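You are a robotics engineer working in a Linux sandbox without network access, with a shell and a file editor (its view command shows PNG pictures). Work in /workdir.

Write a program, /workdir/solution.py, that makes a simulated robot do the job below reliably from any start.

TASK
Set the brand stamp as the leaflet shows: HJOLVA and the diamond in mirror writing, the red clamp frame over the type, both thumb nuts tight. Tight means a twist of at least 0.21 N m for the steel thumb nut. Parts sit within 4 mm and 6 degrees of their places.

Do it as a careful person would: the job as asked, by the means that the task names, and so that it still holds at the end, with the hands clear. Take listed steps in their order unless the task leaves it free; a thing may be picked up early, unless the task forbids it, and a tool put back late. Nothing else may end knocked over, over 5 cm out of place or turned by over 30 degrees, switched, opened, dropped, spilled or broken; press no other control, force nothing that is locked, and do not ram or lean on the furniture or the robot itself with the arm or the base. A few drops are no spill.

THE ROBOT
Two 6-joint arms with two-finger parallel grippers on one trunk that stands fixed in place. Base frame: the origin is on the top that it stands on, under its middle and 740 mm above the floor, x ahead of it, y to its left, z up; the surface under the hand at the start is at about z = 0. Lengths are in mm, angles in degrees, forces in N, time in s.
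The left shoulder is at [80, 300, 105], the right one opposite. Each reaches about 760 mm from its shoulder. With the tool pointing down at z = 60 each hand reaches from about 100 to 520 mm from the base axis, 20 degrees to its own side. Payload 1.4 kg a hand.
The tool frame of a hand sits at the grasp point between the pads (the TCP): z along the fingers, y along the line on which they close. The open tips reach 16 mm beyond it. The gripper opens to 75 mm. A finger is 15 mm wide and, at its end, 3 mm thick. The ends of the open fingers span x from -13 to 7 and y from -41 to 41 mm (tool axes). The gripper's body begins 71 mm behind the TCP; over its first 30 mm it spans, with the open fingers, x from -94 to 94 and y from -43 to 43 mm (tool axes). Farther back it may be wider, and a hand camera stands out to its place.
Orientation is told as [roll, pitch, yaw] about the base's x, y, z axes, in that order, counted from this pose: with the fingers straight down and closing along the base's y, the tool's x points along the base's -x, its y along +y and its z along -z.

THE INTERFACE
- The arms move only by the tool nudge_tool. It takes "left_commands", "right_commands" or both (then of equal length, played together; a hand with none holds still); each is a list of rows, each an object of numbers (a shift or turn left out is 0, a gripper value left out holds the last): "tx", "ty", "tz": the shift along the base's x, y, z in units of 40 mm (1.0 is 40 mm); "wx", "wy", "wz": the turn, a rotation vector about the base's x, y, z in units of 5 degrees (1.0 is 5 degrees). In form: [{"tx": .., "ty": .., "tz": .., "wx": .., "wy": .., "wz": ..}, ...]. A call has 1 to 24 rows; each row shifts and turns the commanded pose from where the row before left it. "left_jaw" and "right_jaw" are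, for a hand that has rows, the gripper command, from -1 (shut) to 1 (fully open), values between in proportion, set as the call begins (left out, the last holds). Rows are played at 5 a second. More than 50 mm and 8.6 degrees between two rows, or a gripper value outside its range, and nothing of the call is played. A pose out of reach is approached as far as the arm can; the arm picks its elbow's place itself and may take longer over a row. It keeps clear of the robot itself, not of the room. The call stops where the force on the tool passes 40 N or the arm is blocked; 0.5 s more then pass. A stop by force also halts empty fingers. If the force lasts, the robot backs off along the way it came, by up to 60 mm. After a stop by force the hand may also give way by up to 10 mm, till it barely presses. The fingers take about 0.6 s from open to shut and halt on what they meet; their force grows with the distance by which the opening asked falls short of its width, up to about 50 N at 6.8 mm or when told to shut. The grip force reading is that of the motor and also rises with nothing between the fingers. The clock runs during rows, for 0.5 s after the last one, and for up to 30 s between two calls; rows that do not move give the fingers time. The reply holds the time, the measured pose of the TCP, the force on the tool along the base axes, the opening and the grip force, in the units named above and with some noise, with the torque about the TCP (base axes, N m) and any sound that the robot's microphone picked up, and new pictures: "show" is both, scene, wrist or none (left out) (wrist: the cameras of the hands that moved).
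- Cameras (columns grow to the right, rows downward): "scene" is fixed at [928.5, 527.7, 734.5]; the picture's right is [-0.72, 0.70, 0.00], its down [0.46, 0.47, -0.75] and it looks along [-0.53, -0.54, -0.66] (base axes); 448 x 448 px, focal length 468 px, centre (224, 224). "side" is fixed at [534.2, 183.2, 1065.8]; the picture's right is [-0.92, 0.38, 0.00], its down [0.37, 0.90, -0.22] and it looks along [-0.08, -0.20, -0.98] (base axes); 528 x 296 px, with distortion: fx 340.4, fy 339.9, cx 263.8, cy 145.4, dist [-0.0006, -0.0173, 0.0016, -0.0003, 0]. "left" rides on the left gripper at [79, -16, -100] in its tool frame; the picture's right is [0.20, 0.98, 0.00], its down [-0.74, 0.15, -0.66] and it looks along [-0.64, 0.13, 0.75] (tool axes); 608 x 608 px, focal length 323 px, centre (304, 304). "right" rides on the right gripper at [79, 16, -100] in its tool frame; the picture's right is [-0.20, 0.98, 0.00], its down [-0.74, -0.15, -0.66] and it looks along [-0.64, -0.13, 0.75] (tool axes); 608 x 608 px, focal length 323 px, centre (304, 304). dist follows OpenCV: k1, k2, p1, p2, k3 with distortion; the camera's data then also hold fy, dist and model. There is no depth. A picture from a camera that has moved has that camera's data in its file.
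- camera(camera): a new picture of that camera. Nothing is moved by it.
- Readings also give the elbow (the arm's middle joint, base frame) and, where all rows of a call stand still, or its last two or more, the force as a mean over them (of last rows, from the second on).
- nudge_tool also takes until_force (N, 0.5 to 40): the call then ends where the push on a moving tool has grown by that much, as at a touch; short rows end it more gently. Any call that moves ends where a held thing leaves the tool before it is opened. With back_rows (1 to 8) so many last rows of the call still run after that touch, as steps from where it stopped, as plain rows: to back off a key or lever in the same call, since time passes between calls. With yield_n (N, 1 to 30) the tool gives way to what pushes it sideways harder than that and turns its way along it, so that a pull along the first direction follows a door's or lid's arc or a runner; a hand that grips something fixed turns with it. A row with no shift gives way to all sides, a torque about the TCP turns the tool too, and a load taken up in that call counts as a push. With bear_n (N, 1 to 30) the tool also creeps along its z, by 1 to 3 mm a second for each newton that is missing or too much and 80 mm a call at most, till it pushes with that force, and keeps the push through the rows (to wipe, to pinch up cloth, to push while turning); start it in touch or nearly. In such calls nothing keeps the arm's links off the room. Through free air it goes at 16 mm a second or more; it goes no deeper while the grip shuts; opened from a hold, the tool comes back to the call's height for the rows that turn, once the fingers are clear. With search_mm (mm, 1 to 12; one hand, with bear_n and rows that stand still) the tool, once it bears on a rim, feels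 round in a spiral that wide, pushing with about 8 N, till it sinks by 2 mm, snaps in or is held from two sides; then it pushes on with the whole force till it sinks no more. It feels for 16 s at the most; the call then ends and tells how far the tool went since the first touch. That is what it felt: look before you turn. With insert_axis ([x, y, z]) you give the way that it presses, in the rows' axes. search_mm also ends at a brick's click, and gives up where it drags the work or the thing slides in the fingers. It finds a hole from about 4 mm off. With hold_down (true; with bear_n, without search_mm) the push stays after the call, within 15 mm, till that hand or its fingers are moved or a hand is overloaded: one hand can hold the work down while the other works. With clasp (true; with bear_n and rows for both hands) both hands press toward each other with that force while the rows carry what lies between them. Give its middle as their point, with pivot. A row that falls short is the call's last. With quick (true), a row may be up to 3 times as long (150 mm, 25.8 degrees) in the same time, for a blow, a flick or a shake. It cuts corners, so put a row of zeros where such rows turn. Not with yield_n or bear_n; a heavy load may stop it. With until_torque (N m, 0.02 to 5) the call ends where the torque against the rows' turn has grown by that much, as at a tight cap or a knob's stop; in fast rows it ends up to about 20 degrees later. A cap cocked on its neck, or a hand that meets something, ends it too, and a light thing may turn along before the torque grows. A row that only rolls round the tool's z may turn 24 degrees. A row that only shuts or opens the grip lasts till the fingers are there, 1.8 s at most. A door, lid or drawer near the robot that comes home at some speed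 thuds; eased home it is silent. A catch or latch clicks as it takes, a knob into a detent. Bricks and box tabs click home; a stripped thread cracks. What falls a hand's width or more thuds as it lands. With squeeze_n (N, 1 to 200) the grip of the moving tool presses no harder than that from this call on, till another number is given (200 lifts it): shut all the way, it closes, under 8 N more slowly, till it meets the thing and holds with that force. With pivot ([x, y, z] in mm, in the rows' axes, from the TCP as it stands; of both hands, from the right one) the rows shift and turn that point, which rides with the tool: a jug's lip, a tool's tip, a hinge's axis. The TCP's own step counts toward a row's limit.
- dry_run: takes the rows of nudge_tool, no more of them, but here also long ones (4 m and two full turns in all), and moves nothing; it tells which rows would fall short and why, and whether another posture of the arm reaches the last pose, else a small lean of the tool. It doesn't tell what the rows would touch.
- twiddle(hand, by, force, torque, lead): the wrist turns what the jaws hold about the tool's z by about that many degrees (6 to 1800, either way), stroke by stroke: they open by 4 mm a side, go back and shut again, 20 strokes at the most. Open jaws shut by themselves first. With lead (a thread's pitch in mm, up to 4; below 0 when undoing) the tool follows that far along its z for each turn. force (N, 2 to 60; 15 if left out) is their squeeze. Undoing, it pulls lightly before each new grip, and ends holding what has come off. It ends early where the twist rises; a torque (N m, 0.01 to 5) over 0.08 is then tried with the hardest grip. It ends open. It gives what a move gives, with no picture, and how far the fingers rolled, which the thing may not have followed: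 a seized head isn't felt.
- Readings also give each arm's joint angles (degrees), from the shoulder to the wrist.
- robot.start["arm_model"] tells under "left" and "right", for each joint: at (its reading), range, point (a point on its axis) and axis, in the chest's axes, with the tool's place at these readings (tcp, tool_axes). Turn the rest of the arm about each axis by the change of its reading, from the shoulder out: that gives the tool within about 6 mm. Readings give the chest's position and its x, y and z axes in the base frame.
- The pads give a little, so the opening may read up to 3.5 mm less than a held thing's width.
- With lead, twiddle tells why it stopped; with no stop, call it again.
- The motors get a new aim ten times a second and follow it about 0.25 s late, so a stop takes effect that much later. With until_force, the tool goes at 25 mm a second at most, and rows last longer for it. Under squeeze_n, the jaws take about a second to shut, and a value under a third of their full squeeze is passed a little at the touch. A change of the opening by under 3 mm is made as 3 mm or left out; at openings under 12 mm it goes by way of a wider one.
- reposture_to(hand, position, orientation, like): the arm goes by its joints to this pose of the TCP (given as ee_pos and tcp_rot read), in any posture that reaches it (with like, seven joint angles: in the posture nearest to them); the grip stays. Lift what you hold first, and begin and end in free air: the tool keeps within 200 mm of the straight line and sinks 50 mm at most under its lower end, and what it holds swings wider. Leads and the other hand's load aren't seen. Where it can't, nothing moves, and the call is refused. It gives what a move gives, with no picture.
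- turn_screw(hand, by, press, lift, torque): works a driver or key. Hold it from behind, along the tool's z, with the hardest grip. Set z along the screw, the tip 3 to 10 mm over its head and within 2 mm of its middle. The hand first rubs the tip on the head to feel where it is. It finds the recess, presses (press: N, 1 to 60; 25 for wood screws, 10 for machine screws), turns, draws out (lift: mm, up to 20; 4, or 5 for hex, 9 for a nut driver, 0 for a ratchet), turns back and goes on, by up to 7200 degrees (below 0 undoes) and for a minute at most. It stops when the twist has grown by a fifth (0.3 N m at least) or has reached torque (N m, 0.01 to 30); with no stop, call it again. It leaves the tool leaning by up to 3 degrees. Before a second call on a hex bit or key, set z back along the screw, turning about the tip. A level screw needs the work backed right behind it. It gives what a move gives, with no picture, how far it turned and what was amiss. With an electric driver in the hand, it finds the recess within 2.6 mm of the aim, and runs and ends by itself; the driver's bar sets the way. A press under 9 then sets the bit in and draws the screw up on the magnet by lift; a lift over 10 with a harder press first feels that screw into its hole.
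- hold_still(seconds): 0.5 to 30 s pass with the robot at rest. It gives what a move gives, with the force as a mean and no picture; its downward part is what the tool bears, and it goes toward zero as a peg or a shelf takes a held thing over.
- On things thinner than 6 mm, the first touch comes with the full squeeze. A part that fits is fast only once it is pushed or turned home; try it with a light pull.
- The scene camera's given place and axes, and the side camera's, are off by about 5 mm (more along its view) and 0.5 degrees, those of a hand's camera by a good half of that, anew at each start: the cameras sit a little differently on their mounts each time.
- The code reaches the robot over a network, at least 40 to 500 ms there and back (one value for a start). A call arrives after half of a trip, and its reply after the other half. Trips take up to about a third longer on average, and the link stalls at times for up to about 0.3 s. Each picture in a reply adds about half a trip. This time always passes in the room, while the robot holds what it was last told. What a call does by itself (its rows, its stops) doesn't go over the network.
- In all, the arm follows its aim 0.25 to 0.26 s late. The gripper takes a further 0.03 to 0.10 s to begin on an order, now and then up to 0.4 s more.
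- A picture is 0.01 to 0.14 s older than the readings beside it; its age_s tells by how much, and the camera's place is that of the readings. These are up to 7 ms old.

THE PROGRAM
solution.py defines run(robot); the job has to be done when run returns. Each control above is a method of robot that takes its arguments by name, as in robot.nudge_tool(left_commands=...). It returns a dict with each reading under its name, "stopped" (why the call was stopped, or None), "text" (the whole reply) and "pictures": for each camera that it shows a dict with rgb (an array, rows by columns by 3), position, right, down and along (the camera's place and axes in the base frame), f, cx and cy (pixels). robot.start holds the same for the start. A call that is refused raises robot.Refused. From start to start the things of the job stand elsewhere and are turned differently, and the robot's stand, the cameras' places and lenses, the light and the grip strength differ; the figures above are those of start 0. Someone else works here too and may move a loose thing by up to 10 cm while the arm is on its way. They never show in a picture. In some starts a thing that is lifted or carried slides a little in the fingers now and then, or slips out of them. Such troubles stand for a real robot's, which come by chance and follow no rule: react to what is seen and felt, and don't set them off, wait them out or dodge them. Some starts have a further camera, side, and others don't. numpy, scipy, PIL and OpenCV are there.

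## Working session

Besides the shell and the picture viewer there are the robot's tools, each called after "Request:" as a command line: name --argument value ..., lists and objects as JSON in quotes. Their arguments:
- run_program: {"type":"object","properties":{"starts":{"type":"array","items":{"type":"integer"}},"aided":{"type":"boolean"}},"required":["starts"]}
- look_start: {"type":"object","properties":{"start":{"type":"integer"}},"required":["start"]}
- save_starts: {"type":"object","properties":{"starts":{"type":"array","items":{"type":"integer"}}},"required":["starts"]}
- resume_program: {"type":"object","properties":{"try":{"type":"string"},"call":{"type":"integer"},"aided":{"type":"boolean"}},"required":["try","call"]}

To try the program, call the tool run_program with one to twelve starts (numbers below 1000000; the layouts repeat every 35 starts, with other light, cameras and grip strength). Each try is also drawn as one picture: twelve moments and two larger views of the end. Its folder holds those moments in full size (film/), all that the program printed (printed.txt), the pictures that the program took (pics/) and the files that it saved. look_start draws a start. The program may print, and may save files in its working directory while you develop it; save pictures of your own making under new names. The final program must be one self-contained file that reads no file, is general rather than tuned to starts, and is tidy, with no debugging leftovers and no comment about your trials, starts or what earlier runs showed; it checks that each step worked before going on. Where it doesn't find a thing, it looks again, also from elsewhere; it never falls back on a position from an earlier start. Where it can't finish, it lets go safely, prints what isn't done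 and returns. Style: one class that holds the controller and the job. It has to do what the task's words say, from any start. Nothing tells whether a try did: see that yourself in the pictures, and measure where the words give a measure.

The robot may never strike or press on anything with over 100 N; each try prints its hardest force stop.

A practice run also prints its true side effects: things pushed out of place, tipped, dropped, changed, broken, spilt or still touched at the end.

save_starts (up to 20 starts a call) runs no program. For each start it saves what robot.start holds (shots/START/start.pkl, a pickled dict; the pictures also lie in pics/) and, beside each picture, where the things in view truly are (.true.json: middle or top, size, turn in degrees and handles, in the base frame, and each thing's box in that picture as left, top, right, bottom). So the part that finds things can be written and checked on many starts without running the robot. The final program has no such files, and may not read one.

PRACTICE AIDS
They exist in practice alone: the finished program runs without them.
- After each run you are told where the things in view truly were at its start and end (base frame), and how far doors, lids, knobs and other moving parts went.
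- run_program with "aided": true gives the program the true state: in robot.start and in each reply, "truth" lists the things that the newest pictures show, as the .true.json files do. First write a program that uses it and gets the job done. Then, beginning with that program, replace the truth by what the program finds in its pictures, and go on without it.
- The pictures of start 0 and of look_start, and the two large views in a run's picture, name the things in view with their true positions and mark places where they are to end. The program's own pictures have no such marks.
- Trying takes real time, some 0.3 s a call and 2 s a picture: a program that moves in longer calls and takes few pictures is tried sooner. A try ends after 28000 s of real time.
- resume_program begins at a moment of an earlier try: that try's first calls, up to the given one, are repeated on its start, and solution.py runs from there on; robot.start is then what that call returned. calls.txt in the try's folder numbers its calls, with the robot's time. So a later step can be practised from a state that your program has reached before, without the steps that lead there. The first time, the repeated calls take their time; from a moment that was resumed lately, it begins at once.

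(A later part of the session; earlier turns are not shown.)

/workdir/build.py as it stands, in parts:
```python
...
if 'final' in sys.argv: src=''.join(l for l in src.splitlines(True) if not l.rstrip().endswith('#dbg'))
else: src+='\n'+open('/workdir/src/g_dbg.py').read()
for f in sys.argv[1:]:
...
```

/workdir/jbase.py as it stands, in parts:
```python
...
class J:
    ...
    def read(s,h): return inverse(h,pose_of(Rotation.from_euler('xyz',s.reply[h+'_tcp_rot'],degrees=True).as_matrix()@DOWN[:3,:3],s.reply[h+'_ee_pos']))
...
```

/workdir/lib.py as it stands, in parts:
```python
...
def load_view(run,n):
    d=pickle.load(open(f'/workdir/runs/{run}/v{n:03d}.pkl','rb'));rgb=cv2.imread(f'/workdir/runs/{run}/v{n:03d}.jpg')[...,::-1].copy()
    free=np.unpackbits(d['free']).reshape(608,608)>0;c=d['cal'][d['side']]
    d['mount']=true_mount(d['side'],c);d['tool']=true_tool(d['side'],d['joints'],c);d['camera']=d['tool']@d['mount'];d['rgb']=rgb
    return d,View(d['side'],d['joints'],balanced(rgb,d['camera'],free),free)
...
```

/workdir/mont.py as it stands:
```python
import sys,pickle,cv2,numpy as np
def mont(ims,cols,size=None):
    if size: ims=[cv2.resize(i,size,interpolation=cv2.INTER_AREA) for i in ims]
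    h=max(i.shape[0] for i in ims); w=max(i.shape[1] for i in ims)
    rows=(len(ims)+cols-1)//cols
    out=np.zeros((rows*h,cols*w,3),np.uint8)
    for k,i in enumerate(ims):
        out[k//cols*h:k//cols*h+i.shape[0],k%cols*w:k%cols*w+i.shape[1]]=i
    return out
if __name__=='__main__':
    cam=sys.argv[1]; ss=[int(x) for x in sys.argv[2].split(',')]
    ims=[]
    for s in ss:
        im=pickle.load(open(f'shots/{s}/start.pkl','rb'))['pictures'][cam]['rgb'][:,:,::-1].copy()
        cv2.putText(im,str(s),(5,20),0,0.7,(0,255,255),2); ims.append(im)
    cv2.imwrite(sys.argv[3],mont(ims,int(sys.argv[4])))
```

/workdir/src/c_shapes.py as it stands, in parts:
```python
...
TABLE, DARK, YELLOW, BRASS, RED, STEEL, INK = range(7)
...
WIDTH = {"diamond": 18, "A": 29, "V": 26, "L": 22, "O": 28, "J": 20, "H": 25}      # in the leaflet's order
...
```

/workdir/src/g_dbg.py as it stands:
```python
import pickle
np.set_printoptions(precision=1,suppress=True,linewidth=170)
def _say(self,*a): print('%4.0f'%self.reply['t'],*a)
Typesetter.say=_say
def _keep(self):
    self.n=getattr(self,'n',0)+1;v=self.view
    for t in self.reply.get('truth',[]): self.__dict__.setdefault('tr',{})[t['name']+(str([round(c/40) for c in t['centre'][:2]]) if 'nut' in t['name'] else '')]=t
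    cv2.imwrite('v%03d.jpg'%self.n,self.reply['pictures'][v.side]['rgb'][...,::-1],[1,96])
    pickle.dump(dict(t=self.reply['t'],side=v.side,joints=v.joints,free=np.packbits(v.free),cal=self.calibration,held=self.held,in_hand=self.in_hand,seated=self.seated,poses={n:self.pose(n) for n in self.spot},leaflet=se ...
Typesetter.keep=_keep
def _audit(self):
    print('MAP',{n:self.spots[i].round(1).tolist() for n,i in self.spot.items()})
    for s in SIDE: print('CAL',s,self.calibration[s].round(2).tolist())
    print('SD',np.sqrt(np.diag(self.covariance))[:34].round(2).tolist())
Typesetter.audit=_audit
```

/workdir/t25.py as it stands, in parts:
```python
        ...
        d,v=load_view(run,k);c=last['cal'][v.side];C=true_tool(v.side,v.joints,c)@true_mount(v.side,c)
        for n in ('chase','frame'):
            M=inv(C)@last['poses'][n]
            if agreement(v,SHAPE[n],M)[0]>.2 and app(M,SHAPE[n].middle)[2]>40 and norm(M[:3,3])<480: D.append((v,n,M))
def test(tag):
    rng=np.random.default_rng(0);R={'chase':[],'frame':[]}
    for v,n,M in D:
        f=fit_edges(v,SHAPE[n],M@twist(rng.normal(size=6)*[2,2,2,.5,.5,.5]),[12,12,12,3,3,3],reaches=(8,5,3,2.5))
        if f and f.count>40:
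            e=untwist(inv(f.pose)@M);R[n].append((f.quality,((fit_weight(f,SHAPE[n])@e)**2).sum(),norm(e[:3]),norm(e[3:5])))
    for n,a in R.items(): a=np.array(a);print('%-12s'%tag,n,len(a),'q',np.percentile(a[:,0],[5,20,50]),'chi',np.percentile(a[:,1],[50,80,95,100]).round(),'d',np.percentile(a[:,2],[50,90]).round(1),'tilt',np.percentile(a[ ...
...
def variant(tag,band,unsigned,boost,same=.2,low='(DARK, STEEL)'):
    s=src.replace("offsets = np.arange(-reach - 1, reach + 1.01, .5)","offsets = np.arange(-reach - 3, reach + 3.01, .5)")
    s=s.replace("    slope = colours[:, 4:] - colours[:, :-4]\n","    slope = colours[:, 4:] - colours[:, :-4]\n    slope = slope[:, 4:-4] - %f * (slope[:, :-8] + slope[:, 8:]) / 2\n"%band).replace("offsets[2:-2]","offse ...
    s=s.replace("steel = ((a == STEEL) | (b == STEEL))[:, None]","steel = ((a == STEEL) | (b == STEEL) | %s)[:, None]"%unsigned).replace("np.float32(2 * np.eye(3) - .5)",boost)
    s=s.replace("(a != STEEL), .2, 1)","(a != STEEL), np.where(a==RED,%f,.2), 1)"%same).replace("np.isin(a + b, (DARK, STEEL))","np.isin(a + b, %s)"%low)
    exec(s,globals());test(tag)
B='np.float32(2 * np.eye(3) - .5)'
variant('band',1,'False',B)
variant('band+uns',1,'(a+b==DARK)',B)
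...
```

```bash
cd /workdir && python3 - <<'E'
s=open('t25.py').read()
s=s.replace("for n in ('chase','frame'):","for n in last['poses']:").replace("[0]>.2 and","[0]>(.2 if n in('chase','frame') else .97) and").replace("R={'chase':[],'frame':[]}","R={}").replace("R[n].append","R.setdefault('type' if n in WIDTH else n[:3],[]).append").replace("f.count>40","f.count>(40 if n in('chase','frame') else 17)")
s=s.replace("[12,12,12,3,3,3]","[12,12,12,3,3,3] if n[0]!='n' else [8,8,5,2,2,1]").replace("*[2,2,2,.5,.5,.5]","*[1.5,1.5,1.5,.5,.5,.5]")
s=s[:s.index("variant('band',1")]
s=s.replace("    exec(s,globals())","    s=s.replace('        if (trust == 1).sum() < 10:','        trust *= np.where((points[:, 2] < .1) & (a + b == RED) & (np.minimum(a, b) == TABLE), RB, 1)\\n        if (trust == 1).sum() < 10:')\n    exec(s,globals())")
s+="""
for bd,RB in ((.9,.6),(.75,.6),(.75,.3)): variant('b%.2f %.1f'%(bd,RB),bd,'(a+b==DARK)','np.float32(2.5*np.eye(3)-.67)',.2)
"""
open('t25.py','w').write(s)
E
python3 t25.py
```

```text
base         nut 44 q [0.78 0.88 0.96] chi [ 2.  5. 14. 27.] d [2.6 5.7] tilt [0.8 1.7]
base         type 125 q [0.67 0.76 0.86] chi [ 3.  5. 11. 42.] d [5.2 8.2] tilt [0.6 1.1]
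base         cha 36 q [0.68 0.85 0.94] chi [  6.  22. 407. 482.] d [ 1.9 10.4] tilt [0.5 4.1]
base         fra 19 q [0.57 0.71 0.78] chi [  4.  12.  94. 214.] d [ 2.  25.2] tilt [1.4 5.4]
b0.90 0.6    nut 44 q [0.71 0.86 0.94] chi [ 2.  8. 14. 26.] d [2.6 5.7] tilt [0.9 2.2]
b0.90 0.6    type 125 q [0.26 0.32 0.4 ] chi [ 2.  3.  9. 39.] d [4.  6.3] tilt [0.6 1.3]
b0.90 0.6    cha 36 q [0.77 0.89 0.97] chi [ 6. 14. 28. 38.] d [2.  3.2] tilt [0.5 1.2]
b0.90 0.6    fra 18 q [0.73 0.92 0.96] chi [ 3.  5.  7. 14.] d [1.4 6.5] tilt [0.5 1.8]
b0.75 0.6    nut 44 q [0.71 0.86 0.96] chi [ 2.  7. 14. 26.] d [2.7 5.7] tilt [0.8 2.1]
b0.75 0.6    type 125 q [0.29 0.36 0.45] chi [ 2.  3.  9. 39.] d [4.3 6.7] tilt [0.6 1.3]
b0.75 0.6    cha 36 q [0.81 0.91 0.97] chi [ 6. 15. 29. 39.] d [1.9 3.3] tilt [0.5 1.1]
b0.75 0.6    fra 18 q [0.82 0.96 0.98] chi [ 3.  6.  8. 14.] d [1.7 7.5] tilt [0.7 1.8]
b0.75 0.3    nut 44 q [0.71 0.86 0.96] chi [ 2.  7. 14. 26.] d [2.7 5.7] tilt [0.8 2.1]
b0.75 0.3    type 125 q [0.29 0.36 0.45] chi [ 2.  3.  9. 39.] d [4.3 6.7] tilt [0.6 1.3]
b0.75 0.3    cha 36 q [0.81 0.91 0.97] chi [ 6. 15. 29. 39.] d [1.9 3.3] tilt [0.5 1.1]
b0.75 0.3    fra 18 q [0.84 0.96 0.98] chi [ 2.  5.  7. 14.] d [1.5 4.3] tilt [0.5 1.3]
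```

```bash
cd /workdir && ls runs/014_start6/pics | head -30 | tr '\n' ' '; ls runs/014_start6/*.jpg | wc -l; cat runs/014_start6/pics/*_left.json | head -c 400; du -sh runs; df -h /workdir | tail -1
```

```text
000_left.json 000_left.png 000_right.json 000_right.png 000_scene.json 000_scene.png 000_side.json 000_side.png 003_left.json 003_left.png 004_right.json 004_right.png 007_left.json 007_left.png 009_right.json 009_right.png 011_left.json 011_left.png 012_right.json 012_right.png 018_left.json 018_left.png 020_left.json 020_left.png 023_left.json 023_left.png 026_left.json 026_left.png 029_left.json 029_left.png 11
{"position": [318.4, 278.5, 213.9], "right": [-0.2103, 0.9776, -0.012], "down": [0.7452, 0.1682, 0.6453], "along": [0.6329, 0.1268, -0.7638], "f": 322.7, "cx": 304.0, "cy": 304.0, "age_s": 0.049}{"position": [318.4, 278.7, 214.0], "right": [-0.2109, 0.9774, -0.0132], "down": [0.7444, 0.1693, 0.646], "along": [0.6336, 0.1264, -0.7632], "f": 322.7, "cx": 304.0, "cy": 304.0, "age_s": 0.047}{"position551M	runs
/dev/vda        252G  2.4G   79G   3% /
```

```bash
cd /workdir && python3 - <<'E'
s=open('lib.py').read()
s=s.replace("cv2.imread(f'/workdir/runs/{run}/v{n:03d}.jpg')","cv2.imread([f for f in sorted(glob.glob(f'/workdir/runs/{run}/pics/*.png')) if '/000_' not in f][n-1])")
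open('lib.py','w').write(s)
s=open('src/g_dbg.py').read()
s=s.replace("    cv2.imwrite('v%03d.jpg'%self.n,self.reply['pictures'][v.side]['rgb'][...,::-1],[1,96])\n","")
s=s.replace("def _say(self,*a): print('%4.0f'%self.reply['t'],*a)","_log=open('log.txt','w',buffering=1)\ndef _say(self,*a): print('%4.0f'%self.reply['t'],*a,file=_log)").replace("print('MAP'","self.say('MAP'").replace("print('CAL'","self.say('CAL'").replace("print('SD'","self.say('SD'")
open('src/g_dbg.py','w').write(s)
s=open('t25.py').read()
s=s.replace("((.9,.6),(.75,.6),(.75,.3))","((.75,.3),(.6,.3))")
open('t25.py','w').write(s)
E
python3 t25.py
```

```text
base         nut 44 q [0.9  0.93 0.98] chi [ 2.  5. 14. 26.] d [2.8 5.7] tilt [0.7 1.8]
base         type 125 q [0.85 0.9  0.97] chi [ 2.  5. 10. 45.] d [4.9 7.7] tilt [0.5 0.8]
base         cha 36 q [0.67 0.85 0.94] chi [  6.  22. 393. 498.] d [ 1.9 10.2] tilt [0.5 4.1]
base         fra 18 q [0.57 0.7  0.83] chi [  4.  13. 111. 243.] d [ 2.1 24.9] tilt [1.8 4.9]
b0.75 0.3    nut 44 q [0.9  0.94 0.98] chi [ 2.  7. 14. 25.] d [3.  5.8] tilt [0.7 2.2]
b0.75 0.3    type 125 q [0.58 0.65 0.79] chi [ 2.  4. 10. 43.] d [4.7 6.9] tilt [0.6 1. ]
b0.75 0.3    cha 36 q [0.94 0.97 0.98] chi [ 7. 15. 28. 41.] d [1.8 3.2] tilt [0.5 1.2]
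b0.75 0.3    fra 18 q [0.89 0.98 0.99] chi [ 3.  5.  8. 15.] d [1.8 4.3] tilt [0.5 1.2]
b0.60 0.3    nut 44 q [0.9  0.94 0.98] chi [ 2.  7. 15. 25.] d [3.  5.9] tilt [0.7 2.2]
b0.60 0.3    type 125 q [0.65 0.72 0.85] chi [ 2.  4. 10. 43.] d [4.7 7.1] tilt [0.5 1. ]
b0.60 0.3    cha 36 q [0.95 0.97 0.98] chi [ 7. 16. 28. 42.] d [1.9 3.2] tilt [0.5 1.2]
b0.60 0.3    fra 18 q [0.89 0.98 0.99] chi [ 3.  5.  8. 15.] d [1.8 4.7] tilt [0.6 1.3]
```

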